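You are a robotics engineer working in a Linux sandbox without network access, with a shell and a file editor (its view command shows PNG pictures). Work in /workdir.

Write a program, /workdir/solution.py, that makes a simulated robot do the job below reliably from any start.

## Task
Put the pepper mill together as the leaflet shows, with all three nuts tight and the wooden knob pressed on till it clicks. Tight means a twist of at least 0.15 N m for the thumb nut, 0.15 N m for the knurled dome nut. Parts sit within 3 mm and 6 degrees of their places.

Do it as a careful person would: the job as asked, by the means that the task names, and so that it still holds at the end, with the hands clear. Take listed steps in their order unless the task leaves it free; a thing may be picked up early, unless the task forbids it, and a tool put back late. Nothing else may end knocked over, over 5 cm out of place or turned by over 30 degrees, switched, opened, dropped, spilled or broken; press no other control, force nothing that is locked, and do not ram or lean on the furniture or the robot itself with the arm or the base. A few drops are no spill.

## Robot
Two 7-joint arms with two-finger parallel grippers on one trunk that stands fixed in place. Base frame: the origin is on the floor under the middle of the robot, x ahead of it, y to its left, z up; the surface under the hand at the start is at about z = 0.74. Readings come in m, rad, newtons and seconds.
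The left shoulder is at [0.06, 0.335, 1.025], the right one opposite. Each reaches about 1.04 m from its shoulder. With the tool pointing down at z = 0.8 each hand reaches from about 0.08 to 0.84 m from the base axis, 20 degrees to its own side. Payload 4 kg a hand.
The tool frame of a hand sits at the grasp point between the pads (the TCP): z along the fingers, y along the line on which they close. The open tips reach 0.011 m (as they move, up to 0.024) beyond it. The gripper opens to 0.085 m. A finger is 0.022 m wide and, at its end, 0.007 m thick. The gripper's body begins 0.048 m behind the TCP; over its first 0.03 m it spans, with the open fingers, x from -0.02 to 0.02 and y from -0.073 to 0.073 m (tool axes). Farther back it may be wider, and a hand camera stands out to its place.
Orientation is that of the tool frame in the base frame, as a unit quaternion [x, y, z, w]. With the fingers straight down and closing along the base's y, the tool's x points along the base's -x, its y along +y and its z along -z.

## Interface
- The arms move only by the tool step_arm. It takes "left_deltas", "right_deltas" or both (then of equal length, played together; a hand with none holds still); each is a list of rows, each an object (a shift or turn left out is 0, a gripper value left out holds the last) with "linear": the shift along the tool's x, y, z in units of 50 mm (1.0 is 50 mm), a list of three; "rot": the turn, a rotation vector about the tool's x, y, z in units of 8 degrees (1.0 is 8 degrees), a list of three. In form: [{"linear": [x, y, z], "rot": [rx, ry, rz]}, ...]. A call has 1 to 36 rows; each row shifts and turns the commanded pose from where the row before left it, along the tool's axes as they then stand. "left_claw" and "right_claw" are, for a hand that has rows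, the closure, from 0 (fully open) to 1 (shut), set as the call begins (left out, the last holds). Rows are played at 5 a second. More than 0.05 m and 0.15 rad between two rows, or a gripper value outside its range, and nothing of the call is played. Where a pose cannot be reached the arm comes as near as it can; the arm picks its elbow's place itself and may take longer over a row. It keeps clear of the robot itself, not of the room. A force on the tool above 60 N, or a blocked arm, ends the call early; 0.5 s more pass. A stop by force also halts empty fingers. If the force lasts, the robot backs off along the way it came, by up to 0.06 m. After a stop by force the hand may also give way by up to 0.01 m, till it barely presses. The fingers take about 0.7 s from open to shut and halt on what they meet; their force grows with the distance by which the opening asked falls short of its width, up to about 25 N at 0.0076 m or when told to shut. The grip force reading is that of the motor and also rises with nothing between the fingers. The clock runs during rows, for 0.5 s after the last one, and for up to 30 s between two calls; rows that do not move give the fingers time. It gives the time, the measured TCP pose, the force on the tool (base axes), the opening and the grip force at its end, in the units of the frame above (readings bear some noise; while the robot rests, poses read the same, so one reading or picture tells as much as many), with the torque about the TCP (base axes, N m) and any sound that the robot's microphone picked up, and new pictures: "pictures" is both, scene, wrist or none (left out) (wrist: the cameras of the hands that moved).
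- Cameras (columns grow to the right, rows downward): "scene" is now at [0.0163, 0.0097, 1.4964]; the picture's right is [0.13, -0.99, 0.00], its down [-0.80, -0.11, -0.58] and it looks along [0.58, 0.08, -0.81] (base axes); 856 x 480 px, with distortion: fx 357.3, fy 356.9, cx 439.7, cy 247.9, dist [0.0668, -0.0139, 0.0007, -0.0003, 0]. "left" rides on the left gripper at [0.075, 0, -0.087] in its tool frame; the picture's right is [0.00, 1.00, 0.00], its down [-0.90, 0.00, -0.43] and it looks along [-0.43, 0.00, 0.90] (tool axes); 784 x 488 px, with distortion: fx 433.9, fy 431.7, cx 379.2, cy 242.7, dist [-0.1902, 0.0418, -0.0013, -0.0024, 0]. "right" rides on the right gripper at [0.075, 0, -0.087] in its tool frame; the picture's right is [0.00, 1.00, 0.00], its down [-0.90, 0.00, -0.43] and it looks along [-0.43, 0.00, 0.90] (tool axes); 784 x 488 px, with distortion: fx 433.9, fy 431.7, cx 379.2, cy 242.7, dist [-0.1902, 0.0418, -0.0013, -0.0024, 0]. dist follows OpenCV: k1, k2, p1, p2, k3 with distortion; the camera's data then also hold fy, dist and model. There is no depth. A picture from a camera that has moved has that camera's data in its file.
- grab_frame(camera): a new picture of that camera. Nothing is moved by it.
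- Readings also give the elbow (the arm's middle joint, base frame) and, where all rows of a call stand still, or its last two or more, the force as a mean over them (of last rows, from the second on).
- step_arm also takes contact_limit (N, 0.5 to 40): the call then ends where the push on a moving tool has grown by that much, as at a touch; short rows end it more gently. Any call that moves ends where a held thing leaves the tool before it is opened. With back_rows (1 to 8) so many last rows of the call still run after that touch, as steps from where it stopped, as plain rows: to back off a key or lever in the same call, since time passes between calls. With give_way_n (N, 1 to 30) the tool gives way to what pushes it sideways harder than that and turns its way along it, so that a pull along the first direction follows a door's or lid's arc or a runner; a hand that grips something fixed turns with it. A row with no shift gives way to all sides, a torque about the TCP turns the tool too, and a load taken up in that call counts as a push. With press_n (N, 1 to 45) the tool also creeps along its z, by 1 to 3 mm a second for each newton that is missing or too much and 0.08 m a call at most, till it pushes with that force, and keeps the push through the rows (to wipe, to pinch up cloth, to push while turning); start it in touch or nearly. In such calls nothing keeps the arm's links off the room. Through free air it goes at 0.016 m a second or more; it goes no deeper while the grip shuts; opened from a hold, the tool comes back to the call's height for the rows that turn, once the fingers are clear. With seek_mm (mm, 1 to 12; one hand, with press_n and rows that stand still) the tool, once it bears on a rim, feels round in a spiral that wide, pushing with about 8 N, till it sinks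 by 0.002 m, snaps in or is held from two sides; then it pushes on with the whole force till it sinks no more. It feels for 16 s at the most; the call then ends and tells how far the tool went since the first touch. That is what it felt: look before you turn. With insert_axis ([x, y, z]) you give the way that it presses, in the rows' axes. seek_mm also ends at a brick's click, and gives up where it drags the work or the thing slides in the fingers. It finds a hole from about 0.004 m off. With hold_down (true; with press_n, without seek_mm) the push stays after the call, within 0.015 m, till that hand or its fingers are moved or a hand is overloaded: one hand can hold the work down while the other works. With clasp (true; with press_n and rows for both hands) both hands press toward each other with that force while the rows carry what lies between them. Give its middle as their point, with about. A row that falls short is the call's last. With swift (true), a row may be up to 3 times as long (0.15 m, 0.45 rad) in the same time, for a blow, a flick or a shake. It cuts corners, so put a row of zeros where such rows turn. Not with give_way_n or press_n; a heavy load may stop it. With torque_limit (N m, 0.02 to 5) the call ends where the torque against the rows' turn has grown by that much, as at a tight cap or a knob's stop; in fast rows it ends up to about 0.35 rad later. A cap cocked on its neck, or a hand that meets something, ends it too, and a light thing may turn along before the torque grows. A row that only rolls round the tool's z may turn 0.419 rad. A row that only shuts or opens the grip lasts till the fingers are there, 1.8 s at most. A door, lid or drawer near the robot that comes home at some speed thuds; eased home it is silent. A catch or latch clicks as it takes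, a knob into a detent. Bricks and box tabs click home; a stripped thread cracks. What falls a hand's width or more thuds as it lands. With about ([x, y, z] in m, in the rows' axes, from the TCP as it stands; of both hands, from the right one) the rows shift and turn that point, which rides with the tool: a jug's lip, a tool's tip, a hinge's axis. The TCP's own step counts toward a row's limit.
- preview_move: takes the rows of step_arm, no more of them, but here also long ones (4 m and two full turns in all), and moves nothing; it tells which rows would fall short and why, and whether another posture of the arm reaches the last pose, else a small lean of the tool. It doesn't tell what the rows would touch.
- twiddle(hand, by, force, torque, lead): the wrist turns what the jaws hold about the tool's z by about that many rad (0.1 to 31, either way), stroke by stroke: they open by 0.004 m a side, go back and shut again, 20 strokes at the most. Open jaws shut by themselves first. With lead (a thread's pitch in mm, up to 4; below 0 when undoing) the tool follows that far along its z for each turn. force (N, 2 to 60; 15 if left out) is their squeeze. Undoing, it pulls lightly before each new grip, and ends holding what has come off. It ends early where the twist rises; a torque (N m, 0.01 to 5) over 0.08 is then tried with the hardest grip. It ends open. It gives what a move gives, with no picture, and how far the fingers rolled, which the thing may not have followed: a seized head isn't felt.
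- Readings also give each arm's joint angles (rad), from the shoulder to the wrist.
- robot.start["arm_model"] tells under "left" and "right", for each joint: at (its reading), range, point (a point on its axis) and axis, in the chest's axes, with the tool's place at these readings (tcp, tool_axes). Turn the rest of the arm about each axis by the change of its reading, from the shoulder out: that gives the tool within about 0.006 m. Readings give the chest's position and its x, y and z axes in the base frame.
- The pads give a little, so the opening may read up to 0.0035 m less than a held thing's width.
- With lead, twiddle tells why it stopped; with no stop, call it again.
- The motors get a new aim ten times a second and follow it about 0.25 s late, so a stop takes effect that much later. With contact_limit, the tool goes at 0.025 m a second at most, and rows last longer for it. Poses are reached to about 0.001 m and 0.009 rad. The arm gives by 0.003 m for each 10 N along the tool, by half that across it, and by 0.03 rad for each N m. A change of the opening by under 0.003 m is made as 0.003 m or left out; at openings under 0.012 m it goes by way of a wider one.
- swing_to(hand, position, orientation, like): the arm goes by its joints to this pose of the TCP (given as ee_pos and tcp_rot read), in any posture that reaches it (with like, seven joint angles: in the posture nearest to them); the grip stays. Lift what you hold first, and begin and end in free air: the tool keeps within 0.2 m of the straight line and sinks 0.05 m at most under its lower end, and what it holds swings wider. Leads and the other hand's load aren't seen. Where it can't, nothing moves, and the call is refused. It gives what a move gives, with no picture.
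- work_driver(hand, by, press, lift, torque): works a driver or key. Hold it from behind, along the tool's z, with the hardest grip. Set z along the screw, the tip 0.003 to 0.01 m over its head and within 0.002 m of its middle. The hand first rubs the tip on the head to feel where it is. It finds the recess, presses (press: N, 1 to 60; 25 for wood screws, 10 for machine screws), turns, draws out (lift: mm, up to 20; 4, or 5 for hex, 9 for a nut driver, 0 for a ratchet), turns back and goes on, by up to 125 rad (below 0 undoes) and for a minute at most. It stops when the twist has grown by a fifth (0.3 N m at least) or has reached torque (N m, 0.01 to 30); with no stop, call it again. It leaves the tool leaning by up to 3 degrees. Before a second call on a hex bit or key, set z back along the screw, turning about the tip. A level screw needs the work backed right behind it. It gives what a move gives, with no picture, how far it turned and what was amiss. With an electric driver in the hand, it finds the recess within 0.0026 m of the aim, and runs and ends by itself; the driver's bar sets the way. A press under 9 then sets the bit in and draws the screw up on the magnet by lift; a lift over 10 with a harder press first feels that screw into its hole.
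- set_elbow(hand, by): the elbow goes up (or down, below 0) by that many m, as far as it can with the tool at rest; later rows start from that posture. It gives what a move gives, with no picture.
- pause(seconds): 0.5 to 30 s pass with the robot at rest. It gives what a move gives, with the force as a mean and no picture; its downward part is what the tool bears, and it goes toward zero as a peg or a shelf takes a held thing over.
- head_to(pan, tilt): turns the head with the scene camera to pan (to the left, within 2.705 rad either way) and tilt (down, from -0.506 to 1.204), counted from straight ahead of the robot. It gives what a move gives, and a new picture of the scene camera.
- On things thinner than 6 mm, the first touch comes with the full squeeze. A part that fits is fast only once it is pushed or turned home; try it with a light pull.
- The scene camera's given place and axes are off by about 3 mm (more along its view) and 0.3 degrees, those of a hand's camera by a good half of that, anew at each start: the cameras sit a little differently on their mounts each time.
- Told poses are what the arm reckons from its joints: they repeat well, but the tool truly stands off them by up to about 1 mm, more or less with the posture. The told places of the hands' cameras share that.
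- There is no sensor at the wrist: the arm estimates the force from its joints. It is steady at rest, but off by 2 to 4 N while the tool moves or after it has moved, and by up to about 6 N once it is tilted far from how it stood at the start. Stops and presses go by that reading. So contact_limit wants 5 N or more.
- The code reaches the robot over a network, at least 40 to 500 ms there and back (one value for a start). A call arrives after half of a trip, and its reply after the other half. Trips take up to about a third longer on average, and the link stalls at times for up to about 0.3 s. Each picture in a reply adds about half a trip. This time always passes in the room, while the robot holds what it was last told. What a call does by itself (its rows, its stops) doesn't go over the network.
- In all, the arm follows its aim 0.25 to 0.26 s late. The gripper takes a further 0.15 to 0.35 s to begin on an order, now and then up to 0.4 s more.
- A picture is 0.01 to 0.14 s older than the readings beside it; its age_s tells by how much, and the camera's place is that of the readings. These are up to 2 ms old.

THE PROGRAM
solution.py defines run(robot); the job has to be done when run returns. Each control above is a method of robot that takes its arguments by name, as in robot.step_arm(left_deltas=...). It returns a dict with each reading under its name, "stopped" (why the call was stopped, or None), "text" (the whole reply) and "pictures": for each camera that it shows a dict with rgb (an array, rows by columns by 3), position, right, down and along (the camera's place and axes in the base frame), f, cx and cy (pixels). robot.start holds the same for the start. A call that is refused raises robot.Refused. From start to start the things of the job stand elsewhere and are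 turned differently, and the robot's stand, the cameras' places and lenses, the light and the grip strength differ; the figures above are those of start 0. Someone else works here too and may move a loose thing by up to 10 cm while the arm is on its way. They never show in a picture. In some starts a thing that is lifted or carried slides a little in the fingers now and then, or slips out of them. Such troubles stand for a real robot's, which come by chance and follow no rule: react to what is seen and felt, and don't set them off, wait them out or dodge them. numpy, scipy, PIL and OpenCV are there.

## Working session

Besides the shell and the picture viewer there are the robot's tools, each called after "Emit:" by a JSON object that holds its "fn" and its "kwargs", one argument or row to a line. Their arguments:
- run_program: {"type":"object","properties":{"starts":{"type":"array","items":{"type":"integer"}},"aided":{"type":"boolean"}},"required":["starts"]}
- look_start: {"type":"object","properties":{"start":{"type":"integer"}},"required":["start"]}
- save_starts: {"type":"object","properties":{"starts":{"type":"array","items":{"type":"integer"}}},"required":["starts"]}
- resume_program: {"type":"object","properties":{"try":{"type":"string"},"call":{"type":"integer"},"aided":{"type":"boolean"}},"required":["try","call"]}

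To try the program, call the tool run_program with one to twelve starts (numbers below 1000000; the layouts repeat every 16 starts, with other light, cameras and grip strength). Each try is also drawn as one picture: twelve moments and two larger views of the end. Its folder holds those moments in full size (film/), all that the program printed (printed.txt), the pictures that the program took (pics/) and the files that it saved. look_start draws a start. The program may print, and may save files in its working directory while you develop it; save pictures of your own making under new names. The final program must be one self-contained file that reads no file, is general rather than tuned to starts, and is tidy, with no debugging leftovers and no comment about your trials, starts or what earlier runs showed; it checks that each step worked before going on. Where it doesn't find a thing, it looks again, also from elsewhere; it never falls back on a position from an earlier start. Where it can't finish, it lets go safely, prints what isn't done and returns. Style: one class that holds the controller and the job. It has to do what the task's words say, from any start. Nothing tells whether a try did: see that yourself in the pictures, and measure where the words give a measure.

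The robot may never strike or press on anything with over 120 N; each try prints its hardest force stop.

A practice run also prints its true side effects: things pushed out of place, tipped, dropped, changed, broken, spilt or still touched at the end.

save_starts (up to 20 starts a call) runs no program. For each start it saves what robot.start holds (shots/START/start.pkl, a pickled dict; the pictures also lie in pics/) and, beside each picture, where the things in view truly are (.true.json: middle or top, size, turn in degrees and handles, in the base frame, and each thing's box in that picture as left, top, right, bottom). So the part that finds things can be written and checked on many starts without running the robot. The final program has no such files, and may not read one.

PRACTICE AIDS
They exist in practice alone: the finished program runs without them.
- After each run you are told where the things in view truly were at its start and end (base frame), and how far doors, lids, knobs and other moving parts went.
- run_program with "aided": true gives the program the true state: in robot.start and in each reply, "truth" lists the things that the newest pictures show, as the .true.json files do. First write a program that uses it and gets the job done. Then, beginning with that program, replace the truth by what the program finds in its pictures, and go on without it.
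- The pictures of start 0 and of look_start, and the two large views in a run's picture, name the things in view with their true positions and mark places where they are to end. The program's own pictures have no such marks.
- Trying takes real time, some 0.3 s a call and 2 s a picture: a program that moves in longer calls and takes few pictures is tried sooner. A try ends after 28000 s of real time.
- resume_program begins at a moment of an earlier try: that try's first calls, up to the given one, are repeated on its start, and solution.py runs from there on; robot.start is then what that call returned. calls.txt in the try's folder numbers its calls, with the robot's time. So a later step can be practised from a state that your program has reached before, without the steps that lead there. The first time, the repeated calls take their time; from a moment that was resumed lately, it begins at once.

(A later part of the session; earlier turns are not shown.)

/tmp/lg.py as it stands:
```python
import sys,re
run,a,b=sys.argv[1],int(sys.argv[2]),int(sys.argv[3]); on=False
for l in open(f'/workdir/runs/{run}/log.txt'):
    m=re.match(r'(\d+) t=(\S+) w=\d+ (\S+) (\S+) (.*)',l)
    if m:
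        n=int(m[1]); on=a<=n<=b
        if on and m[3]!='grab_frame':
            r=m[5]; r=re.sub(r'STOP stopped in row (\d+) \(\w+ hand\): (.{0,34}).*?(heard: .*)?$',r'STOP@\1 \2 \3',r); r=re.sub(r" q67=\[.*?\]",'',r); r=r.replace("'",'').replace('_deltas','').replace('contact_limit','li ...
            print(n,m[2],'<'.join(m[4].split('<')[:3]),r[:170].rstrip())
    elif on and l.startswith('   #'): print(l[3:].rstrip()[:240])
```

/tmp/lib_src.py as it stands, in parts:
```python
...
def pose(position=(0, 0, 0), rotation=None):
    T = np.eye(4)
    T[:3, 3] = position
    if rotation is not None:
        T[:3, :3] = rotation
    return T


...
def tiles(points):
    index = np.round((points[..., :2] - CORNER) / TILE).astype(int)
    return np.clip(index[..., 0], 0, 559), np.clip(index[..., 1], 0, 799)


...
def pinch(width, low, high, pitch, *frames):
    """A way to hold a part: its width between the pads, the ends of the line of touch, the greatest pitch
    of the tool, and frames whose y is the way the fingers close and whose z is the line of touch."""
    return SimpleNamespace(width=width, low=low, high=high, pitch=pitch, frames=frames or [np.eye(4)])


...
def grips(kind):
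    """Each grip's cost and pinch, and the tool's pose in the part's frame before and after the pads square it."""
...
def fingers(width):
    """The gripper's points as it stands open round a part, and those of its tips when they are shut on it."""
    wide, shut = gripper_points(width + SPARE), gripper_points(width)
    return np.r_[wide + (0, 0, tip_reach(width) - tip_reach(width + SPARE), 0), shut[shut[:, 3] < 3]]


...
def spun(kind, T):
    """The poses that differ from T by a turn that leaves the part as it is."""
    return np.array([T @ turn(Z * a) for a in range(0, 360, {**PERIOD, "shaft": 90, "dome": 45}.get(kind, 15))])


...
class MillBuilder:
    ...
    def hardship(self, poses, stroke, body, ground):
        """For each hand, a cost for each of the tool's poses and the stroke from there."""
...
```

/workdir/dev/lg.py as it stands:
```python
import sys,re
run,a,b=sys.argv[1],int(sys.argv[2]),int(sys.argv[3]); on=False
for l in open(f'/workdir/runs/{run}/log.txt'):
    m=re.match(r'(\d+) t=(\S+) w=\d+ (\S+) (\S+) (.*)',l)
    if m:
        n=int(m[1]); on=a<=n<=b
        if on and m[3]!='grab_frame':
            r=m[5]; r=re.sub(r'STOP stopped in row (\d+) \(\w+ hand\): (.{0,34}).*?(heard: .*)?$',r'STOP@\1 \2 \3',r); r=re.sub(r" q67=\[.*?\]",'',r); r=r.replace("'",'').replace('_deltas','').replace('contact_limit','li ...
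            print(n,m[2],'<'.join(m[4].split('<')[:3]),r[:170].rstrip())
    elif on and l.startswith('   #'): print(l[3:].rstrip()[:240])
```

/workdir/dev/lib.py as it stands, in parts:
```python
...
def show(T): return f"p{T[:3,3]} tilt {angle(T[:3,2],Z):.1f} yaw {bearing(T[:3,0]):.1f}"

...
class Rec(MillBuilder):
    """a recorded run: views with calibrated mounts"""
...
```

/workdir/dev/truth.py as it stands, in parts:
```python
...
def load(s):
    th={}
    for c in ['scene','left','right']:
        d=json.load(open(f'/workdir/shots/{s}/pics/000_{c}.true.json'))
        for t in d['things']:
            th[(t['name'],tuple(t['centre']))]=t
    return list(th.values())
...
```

```bash
cd /workdir; python3 dev/lg.py 022_start53 405 485 | cut -c1-200 | grep "^#"; echo ------; python3 dev/lg.py 022_start18 465 680 | cut -c1-200 | grep "^#\|STOP"
```

```text
# gauge collar case 0.70 d[-0.2 -0.  -0.9] 0.1 | shaft 0.51 [ 0.   0.  50.3] lean[-0.1  0.2] y0.2 | HELD 0.74 [  1.5  -1.7 172.8] lean[-1.1 -0.8] y-179.7 d[ 1.5  1.8 -0.5]
# gauge collar case 0.71 d[ 0.  -0.2 -1.1] 0.0 | shaft 0.54 [ 0.   0.  50.3] lean[-0.1  0.2] y0.2 | HELD 0.70 [  0.3   0.  165.5] lean[1.3 0.5] y179.9 d[0.1 1.8 0.4]
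# ledge collar 158.80 try 0 [  0.6  -0.3 152.5] [0.4 0.1]
# ledge collar 147.40 try 0 [  0.2  -0.5 141.6] [0.3 0.1]
# ledge collar 139.50 try 0 [  0.3   0.1 133.7] [0.3 0.1]
# gauge collar case 0.72 d[-0.3 -0.  -0.9] -0.1 | collar 0.69 [  0.6  -0.2 132. ] lean[0.5 0.6] y0.4
# CHECKPOINT crank 421 cpu 290
# match crank 0.47 [ 685.7 -242.3  768.5] T0 y-90 | 0.48 [ 684.  -250.6  756.9] T0 y-89 | 0.41 [ 683.8 -236.9  758.9] T4 y-90 |
# plan crank None 20.00
# plan crank None 20.00
# plan crank None 20.00
# TROUBLE crank no grip on the crank is within reach
# CHECKPOINT trouble 426 cpu 300
# match crank 0.38 [ 681.9 -249.3  757.4] T0 y-90 | 0.39 [ 683.7 -244.   762.5] T4 y-89 | 0.30 [ 683.6 -250.5  762. ] T0 y-89 |
# plan crank None 20.00
# plan crank None 20.00
# plan crank None 20.00
# TROUBLE crank no grip on the crank is within reach
# CHECKPOINT trouble 433 cpu 309
# match crank 0.41 [ 683.8 -244.3  762.4] T5 y-89 | 0.37 [ 683.8 -244.4  762.4] T5 y-89 | 0.33 [ 680.4 -254.5  752.6] T0 y-90 |
# plan crank None 20.00
# plan crank None 20.00
# plan crank None 20.00
# TROUBLE crank no grip on the crank is within reach
# CHECKPOINT trouble 440 cpu 318
# match crank 0.41 [ 683.8 -244.3  762.3] T5 y-90 | 0.38 [ 683.5 -244.3  762.3] T4 y-88 | 0.29 [ 683.5 -252.7  761.2] T0 y-89 |
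# plan crank None 20.00
# plan crank None 20.00
# plan crank None 20.00
# TROUBLE crank no grip on the crank is within reach
# CHECKPOINT trouble 447 cpu 327
# survey knob 0.39 [ 594.1 -102.9  758.2] T0 y-0
# survey dome 0.36 [ 647.3 -101.1  747.4] T0 y25
# survey crank 0.21 [ 609.9 -443.7  751.7] T0 y-172
# match crank 0.15 [ 613.4 -442.7  747.8] T0 y-174 | 0.11 [ 596.2 -429.5  776.6] T5 y-2 | 0.09 [ 558.8 -432.6  772. ] T6 y-173 |
# match crank 0.07 [ 613.  -441.7  750.7] T0 y-173 | 0.04 [ 702.2 -493.4  752.2] T7 y-103 | 0.02 [ 710.1 -476.6  753.9] T0 y103 |
------
# survey knob 0.80 [ 566.5 -218.1  766.6] T0 y-0
# survey crank 0.71 [ 634.7 -292.7  768.8] T0 y-90
# survey collar 0.62 [ 574.8 -300.9  751. ] T0 y0
# survey dome 0.41 [ 614.9 -416.9  758.4] T0 y25
# match collar 0.48 [ 575.4 -300.2  749.2] T0 y0 | 0.44 [ 575.4 -300.2  749.2] T0 y0 | 0.07 [ 631.3 -336.   740.9] T2 y0 |
# plan collar right 16.14 [ 575.4 -300.2  772.3] lean 0 yaw -180 grip [ 0.  0. 27.] goal [572.   24.8 898.5] lean 0 yaw 94
# sight collar [ 0.3 -0.2 -0.4] 0.61 0.61 0.60
# sight collar [-0.1  0.2  0.3] 0.57 0.62
# gripped collar 34.00 [-0.1  0.  26.4] [-0.  0. 27.]
478 1417.8 take<fetch<assemble {right: 5} r:[575.9, -299.6, 812.5] F[1.3, 1.2, 0.3] g0.0/22.6 STOP@5 the held thing left the tool; the
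# TROUBLE collar the collar slipped out of the fingers
# CHECKPOINT trouble 478 cpu 339
# match collar 0.20 [ 575.2 -300.1  748.5] T2 y180 | 0.21 [ 575.2 -300.4  749.1] T0 y-0 | 0.24 [ 625.  -303.2  773.4] T98 y-174 |
# match collar 0.57 [ 574.9 -300.4  748. ] T1 y180 | 0.53 [ 575.1 -300.4  748.4] T0 y0 | 0.12 [ 631.9 -332.5  742.7] T0 y-0 |
# match collar 0.56 [ 575.  -300.2  749.2] T1 y180 | 0.49 [ 575.  -300.1  749.2] T0 y0 | 0.11 [ 665.1 -288.2  756.8] T18 y-33 |
# plan collar None 20.00
# plan collar None 20.00
# plan collar None 20.00
# match crank 0.77 [ 635.5 -292.6  765.2] T0 y-90 | 0.70 [ 635.5 -292.5  765.4] T0 y-90 | 0.40 [ 635.8 -287.1  765.8] T2 y-89 |
# plan crank right 6.22 [ 635.5 -246.7  776.9] lean 30 yaw -90 grip [-8.4  0.  24.7] goal [ 383.  -199.8  768.7] lean 30 yaw 120
# sight crank [ 0.1 -0.  -0. ] 0.66 0.74 0.39
# sight crank [-0.2  0.   3. ] 0.76 0.69
# gripped crank 22.10 [ 5.  -0.  25.8] [ 5.1  0.  25.6]
509 1510.5 steer<set_down<relay {right: 7, lim: 6.0} r:[383.4, -200.0, 766.1] F[2.3, 0.6, 0.6] g22.1/29.1 STOP@7 the force on the tool changed by a
# match collar 0.57 [ 574.9 -300.2  748.9] T1 y180 | 0.50 [ 574.9 -300.2  748.9] T0 y0 | 0.50 [ 574.9 -300.2  748.9] T0 y0 |
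# plan collar None 20.00
# plan collar None 20.00
# plan collar None 20.00
# match knob 0.89 [ 567.9 -218.   764. ] T0 y0 | 0.81 [ 567.9 -218.   764. ] T0 y0 | 0.21 [ 573.6 -215.7  763.9] T35 y-151 |
# plan knob right 0.09 [ 567.9 -218.   788. ] lean 0 yaw 60 grip [ 0.   0.  41.1] goal [ 480.  -120.   785.1] lean 0 yaw 90
# sight knob [-0.  -0.3  0. ] 0.78 0.81 0.77
# sight knob [-0.1 -1.2  2.1] 0.81 0.78
# gripped knob 29.70 [ 0.3 -0.  40.6] [-0.   0.  41.1]
531 1558.6 steer<set_down<relay {right: 8, lim: 6.0} r:[479.6, -119.0, 781.9] F[0.2, 0.6, 1.0] g29.7/29.0 STOP@8 the force on the tool changed by a
# match collar 0.17 [ 575.  -300.3  749.1] T1 y180 | 0.16 [ 574.8 -300.3  749. ] T0 y-0 | 0.36 [ 642.9 -265.3  769.3] T93 y97 |
# match collar 0.14 [ 642.8 -265.5  768.5] T92 y100 | 0.40 [ 574.  -300.6  748.6] T0 y-0 | 0.40 [ 573.9 -300.7  748.5] T1 y-0 |
# match collar 0.50 [ 575.  -300.3  749. ] T1 y-0 | 0.45 [ 575.1 -300.2  749.1] T0 y-0 | 0.45 [ 575.1 -300.2  749.1] T0 y-0 |
# plan collar None 20.00
# plan collar None 20.00
# plan collar None 20.00
# TROUBLE collar no grip on the collar is within reach
# CHECKPOINT trouble 545 cpu 411
# match collar 0.24 [ 575.3 -300.5  749.4] T1 y-0 | 0.23 [ 575.3 -300.5  749.6] T0 y-0 | 0.23 [ 575.3 -300.5  749.3] T3 y180 |
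# match collar 0.26 [ 575.  -300.5  748.3] T1 y-0 | 0.24 [ 575.  -300.5  748.2] T0 y0 | 0.25 [ 575.1 -300.4  748.4] T179 y-0 |
# match collar 0.54 [ 574.9 -300.2  748.8] T1 y-0 | 0.49 [ 575.  -300.2  748.9] T0 y0 | 0.49 [ 575.  -300.2  748.9] T0 y0 |
# plan collar None 20.00
# plan collar None 20.00
# plan collar None 20.00
# TROUBLE collar no grip on the collar is within reach
# CHECKPOINT trouble 560 cpu 441
# survey knob 0.82 [ 479.1 -118.2  757.9] T0 y-0
# survey crank 0.73 [ 359.9 -160.9  752.9] T0 y120
# survey dome 0.40 [ 614.8 -417.8  757.2] T0 y23
# survey collar 0.28 [695.2 218.1 742.4] T0 y0
# match collar 0.24 [696.7 218.5 741.8] T0 y0 | 0.22 [696.8 218.4 742.2] T0 y-0 | 0.22 [696.7 218.5 741.6] T0 y0 |
# match collar 0.34 [695.8 218.3 741.7] T0 y0 | 0.30 [695.8 218.2 742. ] T0 y0 | 0.31 [695.9 218.3 741.5] T0 y0 |
# match collar 0.23 [695.7 219.2 743.7] T11 y1 | 0.23 [697.6 219.6 746.5] T22 y147 | 0.23 [697.6 219.6 746.5] T22 y-180 |
# match collar 0.33 [695.6 218.2 741.8] T0 y0 | 0.30 [695.6 218.2 741.9] T0 y0 | 0.32 [695.8 218.5 741. ] T0 y0 |
# survey knob 0.81 [ 479.3 -118.4  757.1] T0 y-0
# survey crank 0.71 [ 360.  -160.8  753.5] T0 y120
# survey dome 0.44 [ 614.6 -417.3  758. ] T0 y24
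# TROUBLE collar the collar was not found
# CHECKPOINT trouble 618 cpu 482
# survey knob 0.82 [ 479.1 -117.9  758. ] T0 y0
# survey crank 0.74 [ 360.  -161.1  751.8] T0 y120
# survey collar 0.67 [ 574.  -300.2  752.3] T0 y-0
# survey dome 0.41 [ 614.5 -417.6  757.9] T0 y23
# match collar 0.43 [ 575.1 -300.2  749.3] T0 y-0 | 0.39 [ 575.  -300.2  749.3] T0 y0 | 0.39 [ 575.  -300.2  749.3] T0 y0 |
# plan collar right 4.09 [ 575.1 -300.2  772.5] lean 0 yaw 180 grip [ 0.  0. 27.] goal [572.   24.8 898.5] lean 0 yaw 94
# sight collar [ 0.  -0.1 -0.2] 0.47 0.67 0.61
# sight collar [0.4 0.1 1.4] 0.53 0.61
# gripped collar 34.00 [ 0.4 -0.  26.1] [-0.  0. 27.]
# watch left [240  30  62] 0.45 [0.4 0.4]
# gauge collar case 0.71 d[-0.  -0.7 -0.3] 0.1 | shaft 0.52 [ 0.  -0.  50.2] lean[0.1 0. ] y0.0 | HELD 0.71 [ -0.1   0.7 174.6] lean[0.5 0.1] y179.8 d[ 0.4 -1.5 -1. ]
# gauge collar case 0.70 d[ 0.1 -0.2 -0.2] 0.0 | shaft 0.64 [ 0.  -0.  50.3] lean[0.  0.1] y0.0 | HELD 0.66 [  0.   -0.5 165.2] lean[-0.2  0.4] y-179.7 d[ 0.  -1.2 -0.2]
# ledge collar 158.80 try 0 [  0.2  -0.6 153.3] [ 0.2 -0.1]
# ledge collar 147.40 try 0 [  0.2  -0.8 141.9] [ 0.2 -0.1]
# ledge collar 139.50 try 0 [  0.8   0.6 134.4] [ 0.2 -0.1]
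# gauge collar case 0.72 d[-0.2  0.3 -0.2] -0.0 | collar 0.76 [  1.3   0.8 131.9] lean[0.  0.2] y-0.2
# CHECKPOINT crank 671 cpu 508
# match crank 0.65 [ 362.1 -161.   751.2] T0 y120 | 0.59 [ 362.1 -161.   751.2] T0 y120 | 0.36 [ 365.5 -166.4  751.3] T0 y120 |
# plan crank left 2.25 [ 378.8 -190.1  765.9] lean 0 yaw 120 grip [ 4.   0.  25.9] goal [571.3  20.3 905.5] lean 0 yaw -86
# sight crank [-0.2  0.4 -1.4] 0.72 0.83 0.67
```

```bash
cd /workdir; cat src/d_search.py
```

```text
# ---------------------------------------------------------------- finding things

CELL, STOREY = 2.5, 4.0
WIDE = (8, 6, 4, 2.5, 1.5, 1.5)
FROM_ABOVE = SimpleNamespace(T=shift(z=3000) @ turn(X * 180), focal=np.ones(2), centre=np.full(2, 10.0),
                             size=np.full(2, 21), dist=np.zeros(5), screens=[])


def ranked(entries):
    """(merit, ...) tuples, the highest merit first."""
    return sorted(entries, key=lambda entry: -entry[0])


def best(entries):
    return ranked(entries)[0]


def table_tones(view):
    """The colours of the picture where it shows the height of the table top, sorted from grey to yellow."""
    points = np.c_[grid((350, 600), 12) + (600, 50), np.full(59 * 101, TABLE)]
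    points = points[in_sight(view, points)]
    if len(points) < 20:
        return view.tone[::8, ::8].reshape(-1, 4)
    tones = sample(view.tone, project(view, points)[None] / 2)[0]
    return tones[tones[:, 1].argsort()]


def balance(view, tint):
    """Makes the view's colours relative to the table top, whose hue in this camera is the tint."""
    tones = table_tones(view)
    whiteness = np.clip((tint[1] - tones[:, 1]) / 0.25, 0, 1)
    view.tone = view.tone - np.float32([*tint, np.percentile(tones[:, 2] - 0.32 * whiteness, 60), 0])


def likeness(tones, kind):
    """How well each tone suits a kind of thing; bare metal may also mirror the table, and the dome glints."""
    def near(name):
        mean, spread = np.float32(PAINTS[name])
        return np.exp(-0.5 * (((tones[..., :3] - mean) / spread) ** 2).sum(-1))

    colour = near(PAINT_OF[kind])
    if PAINT_OF[kind] in ("iron", "steel"):
        colour = np.maximum(colour, 0.6 * near("mirrored table"))
    if kind == "dome":
        return colour * np.clip(tones[..., 3] / 0.4, 0.3, 1) ** 2
    return 0.3 + 0.7 * colour if kind == "drawer" else colour


def facing(view, s, T, screens=(), most=120):
    """Points of the shape's skin that face the camera and show in the view."""
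    eye = carry(inverse(T), view.T[:3, 3])
    skin = s.skin[(unit(eye - s.skin[:, 0]) * s.skin[:, 1]).sum(1) > 0.45]
    skin = skin[np.linspace(0, len(skin) - 1, min(len(skin), most)).astype(int)]
    points = carry(T, skin[:, 0] + 0.4 * skin[:, 1])
    return points[in_sight(view, points, [(s, T), *screens])]


def paint(views, kind, s, T, screens=()):
    """How well the colours where the shape would show agree with those of a kind."""
    matches = []
    for view in views:
        points = facing(view, s, T, screens)
        if len(points):
            matches.append(likeness(sample(view.tone, project(view, points)[None] / 2)[0], kind))
    return float(np.concatenate(matches).mean()) if matches else 0.0


def merit(views, kind, T, screens=()):
    """How sure it is that a thing of this kind lies at T."""
    s = SHAPES[kind]
    score = support(views, s, T, screens) * min(1.0, 1.5 * paint(views, kind, s, T, screens)) ** 0.7
    if kind == "drawer":
        score *= 0.6 + 0.4 * min(1.0, 2.5 * paint(views, "nut", block(-4, 4, -18.2, -12, 13, 23.2), T, [(s, T)]))
    return score * (0.75 if kind == "dome" and T[2, 2] < -0.9 else 1)  # it seldom balances on its cap


@lru_cache(maxsize=None)
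def stances(kind):
    """The ways a thing may rest on level ground: its pose, and its outline and skin as seen from above.

    The outline is given in cells, heights and directions, the skin in cells and heights.
    """
    s, found = SHAPES[kind], []
    for tilt in TILTS.get(kind, ANY_TILT):
        T = turn(Y * tilt) @ pose(-s.middle)
        points = carry(T, s.skin[:, 0])
        T = moved(T, -Z * points[:, 2].min())
        index, weights = outline(FROM_ABOVE, s, T)
        weights *= carry(T, s.edges[index, 0])[:, 2] < 140
        even = (np.arange(48) + 0.5) / 48
        edges = s.edges[index[np.searchsorted(np.cumsum(weights), even * weights.sum())]]
        skin = facing(FROM_ABOVE, s, T, most=400)
        skin = skin[skin[:, 2] < 140]
        skin = skin[(even[1::3] * len(skin)).astype(int)]
        first, span = YAWS.get(kind, (0, 360 if tilt % 180 else PERIOD.get(kind, 0)))
        count = max(1, round(np.radians(span) * np.hypot(*points.T[:2]).max() / (2 * CELL)))
        for yaw in first + np.arange(count) * span / count:
            R = turn(Z * yaw)
            runs = edges[:, 1] @ (R @ T)[:3, :3].T
            ways = np.round(np.arctan2(runs[:, 1], runs[:, 0]) * 8 / np.pi) % 8
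            scale = (CELL, CELL, STOREY)
            found.append(SimpleNamespace(T=R @ T, group=(tilt, yaw // 90 if kind in PERIOD else 0),
                                         skin=np.round(carry(R, skin) / scale).astype(int),
                                         edges=np.round(np.c_[carry(R @ T, edges[:, 0]) / scale, ways]).astype(int)))
    return found


def level_edges(view, distance):
    """For each pixel: how clear a level edge of each bearing shows, and how much the pixel counts."""
    maps = edge_maps(view, int(np.clip(round(2.0 * view.focal[0] / distance), 2, 5)))
    columns, rows = view.size // 8
    pixels = np.stack(np.meshgrid(np.arange(columns), np.arange(rows)), -1).reshape(-1, 2) * 8.0 + 3.5
    points = on_level(view, pixels, TABLE + 10)
    here, size = project(view, points), tuple(view.size)
    turned = []
    for a in np.arange(8) * 22.5:
        along = project(view, points + heading(a)) - here
        ways = np.round(np.arctan2(along[:, 1], along[:, 0]) * 8 / np.pi + 4).astype(int) % 8
        ways = cv2.resize(ways.astype(np.uint8).reshape(rows, columns), size, interpolation=cv2.INTER_NEAREST)
        turned.append(np.take_along_axis(maps, ways[None], 0)[0])
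    rays = view.T[:3, 3] - points
    worth = in_sight(view, points) * unit(rays)[:, 2] ** 2 * view.focal[0] / np.linalg.norm(rays, axis=1)
    worth = cv2.erode(np.float32(worth).reshape(rows, columns), np.ones((3, 3)))
    return np.stack(turned[:4], -1), np.stack(turned[4:], -1), worth


def evidence(views, centre, spans):
    """A grid of cells round the centre, and a function that tells for one storey above the table
    what the views agree on there: edges of each bearing, and the colour."""
    xs, ys = (c + np.arange(-round(span / CELL), round(span / CELL) + 1) * CELL for c, span in zip(centre, spans))
    sources = [(view, *level_edges(view, view.T[2, 3] - TABLE)) for view in views]

    @lru_cache(maxsize=None)
    def storey(k):
        points = np.stack(np.broadcast_arrays(xs[:, None], ys, TABLE + STOREY * k), -1).astype(np.float32)
        edges, tones = (np.zeros((len(xs), len(ys), depth), np.float32) for depth in (8, 4))
        total = np.full((len(xs), len(ys), 1), 1e-3, np.float32)
        for view, first, second, worth in sources:
            pixels = project(view, points)
            inside = ((pixels > 0) & (pixels < view.size - 1)).all(-1)
            weight = (sample(worth, (pixels - 3.5) / 8) * inside)[..., None]
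            edges += weight * np.concatenate([sample(first, pixels), sample(second, pixels)], -1)
            tones += weight * sample(view.tone, pixels / 2)
            total += weight
        return np.moveaxis(edges / (total + 0.15), -1, 0).astype(np.uint8, order="C"), np.float16(tones / total)

    return SimpleNamespace(xs=xs, ys=ys, storey=storey, views=views)


def added(layers, shifts):
    """The sum of maps, each read at an offset in cells."""
    total = np.zeros(layers[0].shape, np.uint16)
    rows, columns = total.shape
    for layer, (i, j) in zip(layers, shifts):
        if abs(i) < rows and abs(j) < columns:
            total[max(0, -i):rows - max(0, i), max(0, -j):columns - max(0, j)] += \
                layer[max(0, i):rows + min(0, i), max(0, j):columns + min(0, j)]
    return total


def proposals(field, kind, keep):
    """Likely poses of a thing in the field, place by place; every other place is the best for it to stand upright."""
    colour = lru_cache(maxsize=None)(lambda k: (255 * likeness(field.storey(k)[1], kind)).astype(np.uint8))
    groups = {}
    for floor in FLOORS.get(kind, (TABLE, BOARD)):
        base = round((floor - TABLE) / STOREY)
        for stance in stances(kind):
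            edges = added([field.storey(base + k)[0][way] for _, _, k, way in stance.edges], stance.edges[:, :2])
            skin = added([colour(base + k) for k in stance.skin[:, 2]], stance.skin[:, :2])
            score = edges * np.sqrt(skin, dtype=np.float32)
            top, which, poses = groups.setdefault(stance.group, (0 * score, np.zeros(score.shape, np.int16), []))
            which[score > top] = len(poses)
            np.maximum(top, score, out=top)
            poses.append(moved(stance.T, Z * floor))
    rankings = np.array([np.max([top for (tilt, _), (top, _, _) in groups.items() if tilt <= most], 0)
                         for most in (0, 180)])
    reach = max(6, int(np.ptp(SHAPES[kind].skin[:, 0, :2], axis=0).min() * 0.6 / CELL))
    for ranking, favour in list(zip(rankings, (2.0, 1.15))) * 12:
        i, j = np.unravel_index(ranking.argmax(), ranking.shape)
        rankings[:, max(0, i - reach):i + reach + 1, max(0, j - reach):j + reach + 1] = 0
        near, choices = (slice(max(0, i - 4), i + 5), slice(max(0, j - 4), j + 5)), []
        for (tilt, _), (top, which, poses) in groups.items():
            a, b = np.unravel_index(top[near].argmax(), top[near].shape)
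            spot = (field.xs[near[0]][a], field.ys[near[1]][b], 0)
            choices.append((top[near][a, b] * (1 if tilt else favour), moved(poses[which[near][a, b]], spot)))
        yield [T for _, T in ranked(choices)[:keep]]


def settled(views, kind, T, screens=()):
    """The pose near T that fits the views best, and its merit."""
    s = SHAPES[kind]
    sharpness = [len(facing(view, s, T, screens, 30)) * view.focal[0] / norm(view.T[:3, 3] - T[:3, 3])
                 for view in views]
    views = [views[k] for k in np.argsort(sharpness)[::-1][:4] if sharpness[k] > 0.2 * max(sharpness)]
    spin = 8 if kind in PERIOD or kind == "dome" else 0.01
    trials = []
    for start in [T, T @ turn(Z * 22.5)] if kind == "dome" else [T]:
        if abs(T[2, 2]) > 0.999:
            P = refine(views, s, start, (5, 5, 2, 0.05, 0.05, spin), WIDE, screens)
            trials.append((merit(views, kind, P, screens), P))
        if kind not in YAWS and kind != "board":
            P = refine(views, s, start, (5, 5, 4, 12, 12, spin), WIDE, screens)
            trials.append((0.9 * merit(views, kind, P, screens), P))
    return best(trials)


def tumbled(views, kind, T):
    """Of all the ways in which a round thing may lie at T's place, the one that fits best, with its merit."""
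    middle = SHAPES[kind].middle
    starts = [pose(carry(T, middle)) @ turn(Z * yaw) @ turn(Y * tilt) @ pose(-middle)
              for tilt in TILTS.get(kind, ANY_TILT) for yaw in range(0, 360 if tilt % 180 else 1, 30)]
    return best(settled(views, kind, P) for P in starts)


def right_way_up(views, kind, T):
    """Seen from above, a nut or bush on its head passes for an upright one, unless its neck is looked for."""
    head = PINCHES[kind][0]
    score, other = settled(views, kind, T @ about(shift(z=(head.low + head.high) / 2), turn(X * 180)))
    return other if T[2, 2] > 0.9 and score > 0.84 * merit(views, kind, T) else T


def polished(views, kind, T):
    """The best fit of a fallen thing near T, either way round, with its merit."""
    s = SHAPES[kind]
    fits = [regained(views, s, P, P @ pose(s.middle), "fallen", ()) for P in (T, flipped(kind, T))]
    return best((merit(views, kind, P), P) for P in [T, *fits])


def stranded(views, kind, centre, ground):
    """Where a fallen thing lies near the centre, at any tilt, on or against other things; with its merit."""
    s, spots, trials = SHAPES[kind], grid((66, 66, 0), 3.0), []
    bare = [SimpleNamespace(**{**vars(view), "screens": []}) for view in views]
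    size = np.ptp(s.skin[:, 0], axis=0).max()
    count, points = 1 + 2 * round(max(4, size / 8)), thinned(s.skin[:, 0], size / 12)

    def depths(skin):
        return ground[(*tiles(skin), 0)] - skin[..., 2]

    def credited(score, T):
        buried = (depths(carry(T, points)) > 6).mean()
        return score * np.interp(buried, (0.15, 0.4), (1, 0)), T

    for tilt in np.linspace(0, 180, count) - 90 * (kind in PERIOD):
        ring = 1 if kind in PERIOD else np.sin(np.radians(tilt))
        for yaw in np.linspace(0, 360, 1 + round(2 * ring * count), endpoint=False):
            T = pose(centre) @ turn(Z * yaw) @ turn(Y * tilt) @ pose(-s.middle)
            offsets = spots + Z * depths(spots[:, None] + carry(T, points)).max(1)[:, None]
            scores = sweep(bare, s, T, offsets, 4, most=60)
            trials.append((scores.max(), moved(T, offsets[scores.argmax()])))
    likely = ranked((score * paint(views, kind, s, T) ** 0.5, T) for score, T in ranked(trials)[:300])
    fits = ranked(credited(*settled(views, kind, T)) for _, T in likely[:12])
    return best([fits[0], *(credited(*polished(views, kind, T)) for _, T in fits[:3])])


def search(field, kind, places, keep, taken=()):
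    """Where a thing of this kind may lie, apart from the (kind, pose) pairs that are taken.

    Returns (merit, pose) pairs, the best first.
    """
    likely = (poses for poses in proposals(field, kind, keep) if vacant(kind, poses[0], taken, 0.3))
    found = [best(settled(field.views, kind, T) for T in poses) for poses in islice(likely, places)]
    return ranked(entry for entry in found if vacant(kind, entry[1], taken))


def upright_shaft(views, T):
    """The shaft where it stands in its holder near T: its merit and pose."""
    s, offsets = SHAPES["shaft"], grid((16, 16, 0), 1.0)
    T = moved(T, offsets[sweep(views, joined(s, SHAPES["holder"]), T, offsets, 2).argmax()])
    for view in views:
        view.responses.clear()  # to spare memory
    screens = [(SHAPES["holder"], T)]
    T = refine(views, s, T, (2, 2, 1, 1.5, 1.5, 0.01), (3, 2, 1.5), screens)
    return merit(views, "shaft", T, screens), T


def overlap(first, A, second, B):
    """The greater share of either thing that lies within the other's bounds."""
    if {first, second} in ({"rib", "bridge"}, {"rib", "crank"}, {"holder", "shaft"}):
        return 0.0
    ways = ((SHAPES[first], SHAPES[second], inverse(B) @ A), (SHAPES[second], SHAPES[first], inverse(A) @ B))
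    return max((abs(carry(T, s.skin[::7, 0]) - t.middle) < np.ptp(t.skin[:, 0], axis=0) / 2 + 1).all(1).mean()
               for s, t, T in ways)


def vacant(kind, T, taken, share=0.12):
    """Whether a thing of this kind can lie at T beside the (kind, pose) pairs that are taken."""
    return all(overlap(kind, T, *other) <= share for other in taken)


def clutter(field, known):
    """Points over the large coloured things in the field that are none of the known ones."""
    strange = np.uint8(abs(field.storey(6)[1][..., 0]) > 0.25)
    count, labels = cv2.connectedComponents(cv2.morphologyEx(strange, cv2.MORPH_OPEN, np.ones((15, 15))))
    found = [np.zeros((0, 3))]
    for label in range(1, count):
        i, j = np.nonzero(labels == label)
        points = np.c_[field.xs[i], field.ys[j], np.full(len(i), TABLE + 50)]
        if all(norm(points.mean(0)[:2] - carry(T, SHAPES[kind].middle)[:2]) > 60 for kind, T in known):
            found.append(points)
    return np.concatenate(found)


# ---------------------------------------------------------------- gauging the mill

# How things may have moved: the likely spread of their shift and turn, the shifts and turns
# to try, and the toll for each mm or degree of them.
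FREEDOMS = {
    "case": ((2, 2, 1.5, 0.25, 0.25, 1.5), grid((16, 16, 2), 2), [Z * a for a in range(-9, 10, 3)], 0.004),
    "glimpse": ((1.5, 1.5, 1, 0.2, 0.2, 0.5), grid((4.5, 4.5, 0), 1.5), [0 * Z], 0.01),
    "taken": ((1.5, 1, 1.5, 1.5, 3, 1.5), grid((12, 4.5, 24), 1.5) + 9 * Z, [Y * a for a in range(-32, 33, 4)], 0.003),
    "held": ((1, 0.7, 1, 1, 1.5, 1), grid((9, 3, 12), 1.5), [Y * a for a in range(-12, 13, 4)], 0.008),
    "fallen": ((2, 2, 3, 3, 3, 0.05), grid((6, 6, 12), 1.5), grid((6, 6, 0), 3), 0.0),
    "resting": ((1.5, 1.5, 1.5, 1.5, 1.5, 1.5), grid((6, 6, 9), 1.5), [0 * Z], 0.006),
    "drawer": ((1.5, 2, 1.5, 3, 0.7, 1.5), grid((3, 12, 9), 1.5), [X * a for a in range(-8, 9, 4)], 0.002),
    "shaft": ((0.3, 0.3, 0.5, 1.2, 1.2, 0.05), [0 * Z], grid((5, 5, 0), 1.6), 0.01),
    "bushed": ((0.15, 0.15, 0.5, 0.3, 0.3, 0.05), [0 * Z], [0 * Z], 0.01),
    "crank": ((0.8, 0.8, 0.8, 1.5, 3, 3), [0 * Z], grid((0, 9, 21), 3), 0.003),
}
FAITH = 0.5
CAMERA_SPREAD = (1.5, 1.5, 1.5, 0.3, 0.3, 0.3)


def apart(A, B, F):
    """How far two poses differ, in mm at the frame F and in degrees together."""
    change = inverse(F) @ A @ inverse(B) @ F
    return norm(change[:3, 3]) + norm(turn_vector(change))


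def regained(views, s, T, F, freedom, screens):
    """The fit that the views bear out best, less a toll for how far it lies from T."""
    spread, offsets, turns, toll = FREEDOMS[freedom]
    offsets, trials = offsets @ F[:3, :3].T, []
    for vector in turns:
        P = about(F, turn(vector)) @ T
        scores = sweep(views, s, P, offsets, 2, screens, 150) - toll * (np.linalg.norm(offsets, axis=1) + norm(vector))
        for _ in range(min(2, len(offsets))):
            trials.append((scores.max(), moved(P, offsets[scores.argmax()])))
            scores[np.linalg.norm(offsets - offsets[scores.argmax()], axis=1) < 2.5] = -1
    starts = [T, *(P for _, P in ranked(trials)[:3])]
    fits = [refine(views, s, P, spread, (4, 3, 2, 1.5), screens, F, FAITH) for P in starts]
    return max(fits, key=lambda P: support(views, s, P, screens) - toll * apart(P, T, F))


def gauged(own, watcher, things, fresh):
    """Fits the mill and the parts on and over it to two views; returns their poses and supports.

    Each thing is a shape, its pose, a frame relative to that pose, and its freedom in that frame.
    The mill comes first, and all but what is held ride on it. The working hand's own camera sets
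    the frame; the watcher's may be a little off, the more so when it is fresh at its place.
    """
    views, (shapes, poses, frames, freedoms) = [own, watcher], map(list, zip(*things))
    rides = [freedom not in ("taken", "held") for freedom in freedoms]

    def others(k):
        return [(s, T) for j, (s, T) in enumerate(zip(shapes, poses)) if j != k]

    def change_of(k, seen_by, freedom):
        return regained(seen_by, shapes[k], poses[k], poses[k] @ frames[k], freedom, others(k)) @ inverse(poses[k])

    def move_mill(change):
        poses[:] = [change @ T if riding else T for riding, T in zip(rides, poses)]

    def layout(x):
        moves = [nudge(T @ F, x[6 + 6 * k:]) for k, (T, F) in enumerate(zip(poses, frames))]
        moves = [moves[0] @ move if k and rides[k] else move for k, move in enumerate(moves)]
        cameras = [own.T, nudge(poses[0] @ shift(z=110), x) @ watcher.T]
        return [(s, move @ T) for s, move, T in zip(shapes, moves, poses)], cameras

    change = change_of(0, [watcher], "case")
    if fresh and apart(change, np.eye(4), poses[0] @ frames[0]) < 7:
        watcher.T = inverse(change) @ watcher.T
    else:
        move_mill(change)
    change = change_of(0, [own], "glimpse")
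    watcher.T = change @ watcher.T
    move_mill(change)
    for k in range(1, len(things)):
        poses[k] = change_of(k, views, freedoms[k]) @ poses[k]
    spread = np.concatenate([CAMERA_SPREAD, *(FREEDOMS[freedom][0] for freedom in freedoms)])
    fits, (_, watcher.T) = layout(adjust(views, layout, spread, (3, 2, 1.5), faith=FAITH))
    poses[:] = [T for _, T in fits]
    return poses, [support(views, s, T, others(k)) for k, (s, T) in enumerate(fits)]
```

```bash
cd /workdir; ls runs/022_start18/ck* runs/022_start53/ck*; cat > /tmp/t.py <<'E'
from lib import *
r=Rec('022_start18'); vars(r).update(pickle.load(open('/workdir/runs/022_start18/ck_478.pkl','rb')))
for k,T in r.fixtures: print(k,show(T))
for p in r.loose: print(p.kind,show(p.T))
T=pose((575,-300.2,749.1))
c=r.clutter-T[:3,3]; near=c[(abs(c[:,0])<60)&(abs(c[:,1])<60)]; print('clutter near',len(near)); 
ground=r.ground()
def pic(ground,T):
    i,j=tiles(T[:3,3]); g=ground[i-50:i+50,j-50:j+50,0][::-1,::-1]
    return cv2.resize(cv2.applyColorMap(np.uint8(np.clip((g-740)*8,0,255)),cv2.COLORMAP_JET),None,fx=4,fy=4,interpolation=0)
a=pic(ground,T)
for grip in grips('collar')[:10]:
    body=fingers(grip.pinch.width); ends=spun('collar',T)@grip.T
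    print(round(grip.cost,2),grip.T[:3,3], r.hardship(ends,40*Z,body,ground).min(1))
r=Rec('022_start53'); vars(r).update(pickle.load(open('/workdir/runs/022_start53/ck_421.pkl','rb')))
for k,T in r.fixtures: print(k,show(T))
for p in r.loose: print(p.kind,show(p.T))
part=[p for p in r.loose if p.kind=='crank'][0]
b=pic(r.ground(part),part.T)
cv2.imwrite('/tmp/a.png',np.c_[a.transpose(0,2,1),b.transpose(0,2,1)].transpose(0,2,1))
E
dev/py /tmp/t.py;  python3 dev/lg.py 022_start53 485 560 | cut -c1-200 | grep "^#" | head -20; grep "survey crank\|survey collar" runs/022_start53/log.txt runs/022_start18/log.txt
```

```text
runs/022_start18/ck_000.pkl
runs/022_start18/ck_074.pkl
runs/022_start18/ck_102.pkl
runs/022_start18/ck_130.pkl
runs/022_start18/ck_169.pkl
runs/022_start18/ck_177.pkl
runs/022_start18/ck_213.pkl
runs/022_start18/ck_247.pkl
runs/022_start18/ck_297.pkl
runs/022_start18/ck_347.pkl
runs/022_start18/ck_409.pkl
runs/022_start18/ck_478.pkl
runs/022_start18/ck_545.pkl
runs/022_start18/ck_560.pkl
runs/022_start18/ck_618.pkl
runs/022_start18/ck_671.pkl
runs/022_start18/ck_702.pkl
runs/022_start18/ck_754.pkl
runs/022_start53/ck_000.pkl
runs/022_start53/ck_092.pkl
runs/022_start53/ck_121.pkl
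runs/022_start53/ck_150.pkl
runs/022_start53/ck_188.pkl
runs/022_start53/ck_217.pkl
runs/022_start53/ck_251.pkl
runs/022_start53/ck_302.pkl
runs/022_start53/ck_353.pkl
runs/022_start53/ck_390.pkl
runs/022_start53/ck_421.pkl
runs/022_start53/ck_426.pkl
runs/022_start53/ck_433.pkl
runs/022_start53/ck_440.pkl
runs/022_start53/ck_447.pkl
runs/022_start53/ck_507.pkl
runs/022_start53/ck_538.pkl
runs/022_start53/ck_590.pkl
leaflet p[759.22   4.43 742.75] tilt 0.0 yaw -93.6
board p[591.94 321.42 740.  ] tilt 0.0 yaw -90.0
board p[ 594.46 -299.96  740.  ] tilt 0.0 yaw -90.0
holder p[676.93 230.9  748.  ] tilt 0.0 yaw -90.0
peg p[569.91 246.42 748.  ] tilt 0.0 yaw -90.0
rib p[ 657.45 -265.95  748.  ] tilt 0.0 yaw -90.0
rib p[ 657.46 -329.95  748.  ] tilt 0.0 yaw -90.0
knob p[ 567.67 -217.28  747.19] tilt 0.0 yaw -0.0
crank p[ 636.34 -254.74  753.84] tilt 0.0 yaw -90.1
dome p[ 614.93 -416.9   748.94] tilt 0.0 yaw 24.5
clutter near 0
0.01 [ 0.    0.   20.59] [117.11  53.42]
0.01 [ 0.    0.   21.29] [117.13  52.55]
0.03 [ 0.    0.   19.88] [117.1  53.7]
0.04 [ 0.  0. 22.] [117.15  51.67]
0.14 [ 0.    0.   22.71] [117.17  50.8 ]
0.26 [ 6.18  0.   19.77] [107.46  53.77]
0.26 [-6.18  0.   19.77] [107.46  53.77]
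0.27 [ 6.18  0.   20.48] [107.47  53.77]
0.27 [-6.18  0.   20.48] [107.47  53.77]
0.28 [ 6.18  0.   19.06] [105.19  53.77]
leaflet p[793.48  21.88 742.43] tilt 0.0 yaw -85.3
board p[643.53 350.03 740.  ] tilt 0.0 yaw -89.9
board p[ 645.63 -247.96  740.  ] tilt 0.0 yaw -89.8
holder p[728.62 259.78 748.  ] tilt 0.0 yaw -89.9
peg p[621.68 274.98 748.  ] tilt 0.0 yaw -89.9
rib p[ 708.54 -213.78  748.  ] tilt 0.0 yaw -89.8
rib p[ 708.72 -277.78  748.  ] tilt 0.0 yaw -89.8
crank p[ 686.14 -203.18  754.54] tilt 0.0 yaw -89.4
knob p[ 595.36 -103.    742.56] tilt 0.0 yaw 0.0
dome p[ 647.42 -100.89  739.88] tilt 0.0 yaw 23.1
# survey crank 0.61 [ 686.1 -240.6  766.7] T0 y-90
# survey knob 0.43 [ 593.8 -102.9  758.9] T0 y0
# survey dome 0.37 [ 647.1 -101.2  747.8] T0 y23
# match crank 0.45 [ 685.6 -242.2  767.2] T0 y-90 | 0.48 [ 685.1 -237.1  774.5] T0 y-90 | 0.31 [ 685.6 -250.   767.6] T0 y-90 |
# plan crank right 1.81 [ 685.2 -203.6  786.6] lean 0 yaw 90 grip [ 4.   0.  25.1] goal [585.2  18.1 904. ] lean 0 yaw 98
# sight crank [-0.3 -0.1  0.3] 0.61 0.34 0.18
# sight crank [-0.6 -0.7 -1.3] 0.18 0.13
# TROUBLE crank the crank is no longer where it was
# CHECKPOINT trouble 507 cpu 380
# match crank 0.40 [ 685.7 -237.6  772.3] T1 y-89 | 0.42 [ 685.1 -243.1  767.8] T0 y-90 | 0.33 [ 684.9 -249.7  763.8] T4 y-90 |
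# plan crank right 3.69 [ 685.1 -209.6  782. ] lean 0 yaw 90 grip [ 4.   0.  27.3] goal [585.2  18.1 906.2] lean 0 yaw 98
# sight crank [-0.1  0.4  0.2] 0.20 0.63 0.22
# sight crank [-0.2  0.1  0.3] 0.24 0.15
# gripped crank 22.10 [-3.4  0.  26.8] [-4.   0.  27.3]
# watch left [240 -20  62] 1.49 [0.5 0.5]
# gauge crank case 0.72 d[ 0.3  0.  -1. ] 0.1 | shaft 0.51 [ 0.  0. 50.] lean[-0.1  0. ] y0.2 | HELD 0.61 [ -1.5  -2.5 173.2] lean[0.3 0.4] y-0.4 d[-0.8  2.2  0.5]
# gauge crank case 0.71 d[-0.1 -0.2 -0.8] -0.1 | shaft 0.50 [ 0.   0.  50.1] lean[-0.1  0.1] y0.2 | HELD 0.62 [  0.6  -0.2 165. ] lean[-0.1 -0.1] y0.1 d[ 0.2  2.3 -0.2]
# ledge crank 158.80 try 0 [  0.6   0.5 154.1] [0.2 0.3]
# ledge crank 147.40 try 0 [  0.3  -0.1 142.3] [0.2 0.3]
# gauge crank case 0.71 d[ 0.   0.3 -0.8] 0.1 | crank 0.63 [ -0.7   0.9 141.7] lean[0.3 4.4] y0.0
runs/022_start53/log.txt:   # survey crank 0.56 [ 686.6 -240.7  767.5] T0 y-89
runs/022_start53/log.txt:   # survey collar 0.50 [ 625.6 -248.2  750.8] T0 y0
runs/022_start53/log.txt:   # survey crank 0.21 [ 609.9 -443.7  751.7] T0 y-172
runs/022_start53/log.txt:   # survey crank 0.61 [ 686.1 -240.6  766.7] T0 y-90
runs/022_start18/log.txt:   # survey crank 0.70 [ 634.7 -293.1  768.5] T0 y-90
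runs/022_start18/log.txt:   # survey collar 0.66 [ 574.6 -300.4  751.8] T0 y0
runs/022_start18/log.txt:   # survey crank 0.69 [ 635.1 -293.8  767.5] T0 y-90
runs/022_start18/log.txt:   # survey collar 0.19 [ 468.1 -487.6  755.4] T24 y-98
runs/022_start18/log.txt:   # survey crank 0.71 [ 634.7 -292.7  768.8] T0 y-90
runs/022_start18/log.txt:   # survey collar 0.62 [ 574.8 -300.9  751. ] T0 y0
runs/022_start18/log.txt:   # survey crank 0.73 [ 359.9 -160.9  752.9] T0 y120
runs/022_start18/log.txt:   # survey collar 0.28 [695.2 218.1 742.4] T0 y0
runs/022_start18/log.txt:   # survey crank 0.71 [ 360.  -160.8  753.5] T0 y120
runs/022_start18/log.txt:   # survey crank 0.74 [ 360.  -161.1  751.8] T0 y120
runs/022_start18/log.txt:   # survey collar 0.67 [ 574.  -300.2  752.3] T0 y-0
```

```bash
cd /workdir; sed -n 140,221p src/b_parts.py; sed -n 268,282p src/l_find.py | head -0; sed -n 40,52p src/l_find.py; grep -n "resting(" src/*.py
```

```text
    core = lathe([(3, 0), (10.9, 0), (10.9, 12), (3, 12)])
    cap = lathe([(0, 12), (10.3, 12), (9.2, 15.2), (6.8, 17.4), (3.6, 18.6), (0, 19)])
    mouth = mark([(x, y, 0) for x, y in circle(3.0)], -Z, 0.4)
    return joined(frame(lobes, 0, 12, 1.8), shape(skin=[core.skin], bands=[core.bands]), cap, mouth)


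def shaft_shape():
    """Its long sides have few edge samples, since only its ends tell how high it stands."""
    stem = rod(4.95, 0, 89.4)
    sides = abs(stem.edges[:, 1, 2]) > 0.5
    edges = stem.edges[~sides | (stem.edges[:, 0, 2] % 4.5 < 1.5)]
    return joined(shape([edges], [stem.skin], [stem.bands]), box(-3.5, 3.5, -3.5, 3.5, 89.4, 97.3, 1.5),
                  lathe([(0, 97.3), (3, 97.3), (3, 107.7), (2, 108.7), (0, 108.7)]))


def board_shape():
    corners = [turn(Z * quarter)[:2, :2] @ ((106, 106) + 14 * heading(a)[:2])
               for quarter in (0, 90, 180, 270) for a in (0, 30, 60, 90)]
    return joined(frame(corners, 0, 8, 6.0), block(-119, 119, -119, 119, 0, 8, 4.0))


def leaflet_shape():
    """A sheet that leans back; its origin is the middle of its foot, and y points behind it."""
    sheet = joined(frame(rectangle(-210, 210, 0, 297), -0.5, 0, 5.0), block(-210, 210, 0, 297, -0.5, 0, 4.0))
    return posed(sheet, turn(X * 60))


SHAPES = {
    "board": board_shape(),
    "leaflet": leaflet_shape(),
    "case": case_shape(),
    "drawer": drawer_shape(),
    "burr": joined(box(-19.8, 19.8, -19.8, 19.8, 0, 30), mouths(circle(15.9), 0, 30)),
    "shaft": shaft_shape(),
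    "cone": lathe([(5.4, 0), (13.4, 0), (13.4, 3), (8.8, 20), (8.8, 42), (5.4, 42)]),
    "hopper": lathe([(29.1, 0), (31.5, 0), (31.5, 12.5), (42.4, 40), (40.3, 40), (29.1, 12.5)], 2.5),
    "bridge": joined(box(-63, 63, -11.95, 11.95, 0, 7.8), mouths(circle(8.1), 0, 7.8),
                     *(mouths(circle(3.5, side * POST_X), 0, 7.8) for side in (-1, 1))),
    "nut": lathe([(3.4, 0), (7.2, 0), (7.2, 4), (12.2, 4), (12.2, 13.7), (3.4, 13.7)]),
    "bush": lathe([(5.45, 0), (7.5, 0), (7.5, 8.2), (11.5, 8.2), (11.5, 16.6), (5.45, 16.6)]),
    "collar": tube(5.45, 17, 0, 7.6),
    "crank": crank_shape(),
    "dome": dome_shape(),
    "knob": lathe([(3, 0), (9.2, 0), (9.2, 18), (12.6, 19.6), (14.6, 22.5), (15.1, 26), (14.6, 29.3), (12.2, 32.2),
                   (7, 33.7), (0, 34), (0, 18), (3, 18)]),
    "holder": tube(6.2, 14, 0, 30),
    "peg": rod(4.5, 0, 12),
    "rib": block(-4, 4, -45, 45, 0, 8),
}

# What is fixed on the board that holds the shaft, and on the one that bears the bridge.
HOLDER_PLACE, PEG_PLACE, RIB_PLACES = shift(90, 86, 8), shift(75, -22, 8), (shift(-34, 63, 8), shift(30, 63, 8))

# Colours as log ratios (red/green, green/blue, brightness) to the table top's, and their spreads.
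PAINTS = {
    "wood": ((0.14, 0.0, -0.6), (0.09, 0.14, 0.35)),
    "copper": ((0.5, 0.38, -1.0), (0.16, 0.18, 0.5)),
    "brass": ((0.07, 0.58, -0.25), (0.11, 0.2, 0.55)),
    "black": ((-0.16, -0.26, -1.0), (0.08, 0.11, 0.35)),
    "iron": ((-0.14, -0.23, -0.55), (0.08, 0.11, 0.35)),
    "steel": ((-0.13, -0.22, -0.12), (0.07, 0.11, 0.33)),
    "white": ((-0.16, -0.25, 0.32), (0.05, 0.07, 0.35)),
    "mirrored table": ((-0.02, -0.04, -0.72), (0.05, 0.08, 0.3)),
}
PAINT_OF = {"board": "white", "leaflet": "white", "case": "wood", "drawer": "wood", "knob": "wood",
            "hopper": "copper", "nut": "brass", "bush": "brass", "bridge": "black", "crank": "black",
            "burr": "iron", "cone": "iron", "shaft": "steel", "collar": "steel", "dome": "steel"}

# The turn about its z after which a part that is not round looks the same.
PERIOD = {"board": 90, "leaflet": 360, "case": 360, "drawer": 360, "crank": 360, "bridge": 180, "burr": 90}

# The tilts at which things may come to rest.
TILTS = {"board": (0,), "leaflet": (0,), "case": (0,), "drawer": (0,), "bridge": (0,), "crank": (0,),
         "burr": (0, 90), "shaft": (0, 90), "collar": (0, 20), "hopper": (0, 15, 75, 180)}
ANY_TILT = (0, 22, 45, 70, 93, 180)

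# The things that face the robot: their least yaw, and the span from there.
YAWS = {"case": (-150, 120), "leaflet": (-110, 40)}
FLOORS = {"board": (TABLE,), "leaflet": (TABLE,), "case": (TABLE,),
          "bridge": (TABLE, BOARD, RIBS), "crank": (TABLE, BOARD, RIBS)}


        views = self.overview()
        if self.case is None:
            self.chart(evidence(views, *FIELD))
        for view in views:
            view.screens += self.screens()
        wanted, sightings = [step.kind for name, step in STEPS.items() if name not in self.fitted], []
        if "shaft" in wanted:
            score, T = upright_shaft(views, dict(self.fixtures)["holder"])
            sightings.append((1.5 * score, "shaft", T))
        field = evidence(views, *FIELD)
        for kind in sorted(dict.fromkeys(wanted), key=lambda kind: kind in FAINT):
            sure = [(other, T) for score, other, T in sightings if score > 0.5 and other != RIVALS.get(kind)]
            places = 6 if kind in FAINT or kind in RIVALS else 3
src/e_plan.py:139:def resting(kind, T, floor):
src/l_find.py:107:            if score > max(0.25, rival) and resting(kind, T, TABLE)[2, 3] < T[2, 3] + 6:
src/l_find.py:121:                part.T = max(T, resting(part.kind, T, TABLE), key=lambda P: P[2, 3])
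src/l_find.py:294:            lying = resting(kind, turn(Y * tilt) @ pose(-SHAPES[kind].middle), 4)
src/m_job.py:439:            held.part.T = resting(held.part.kind, self.tool(held.hand) @ held.T, TABLE)
```

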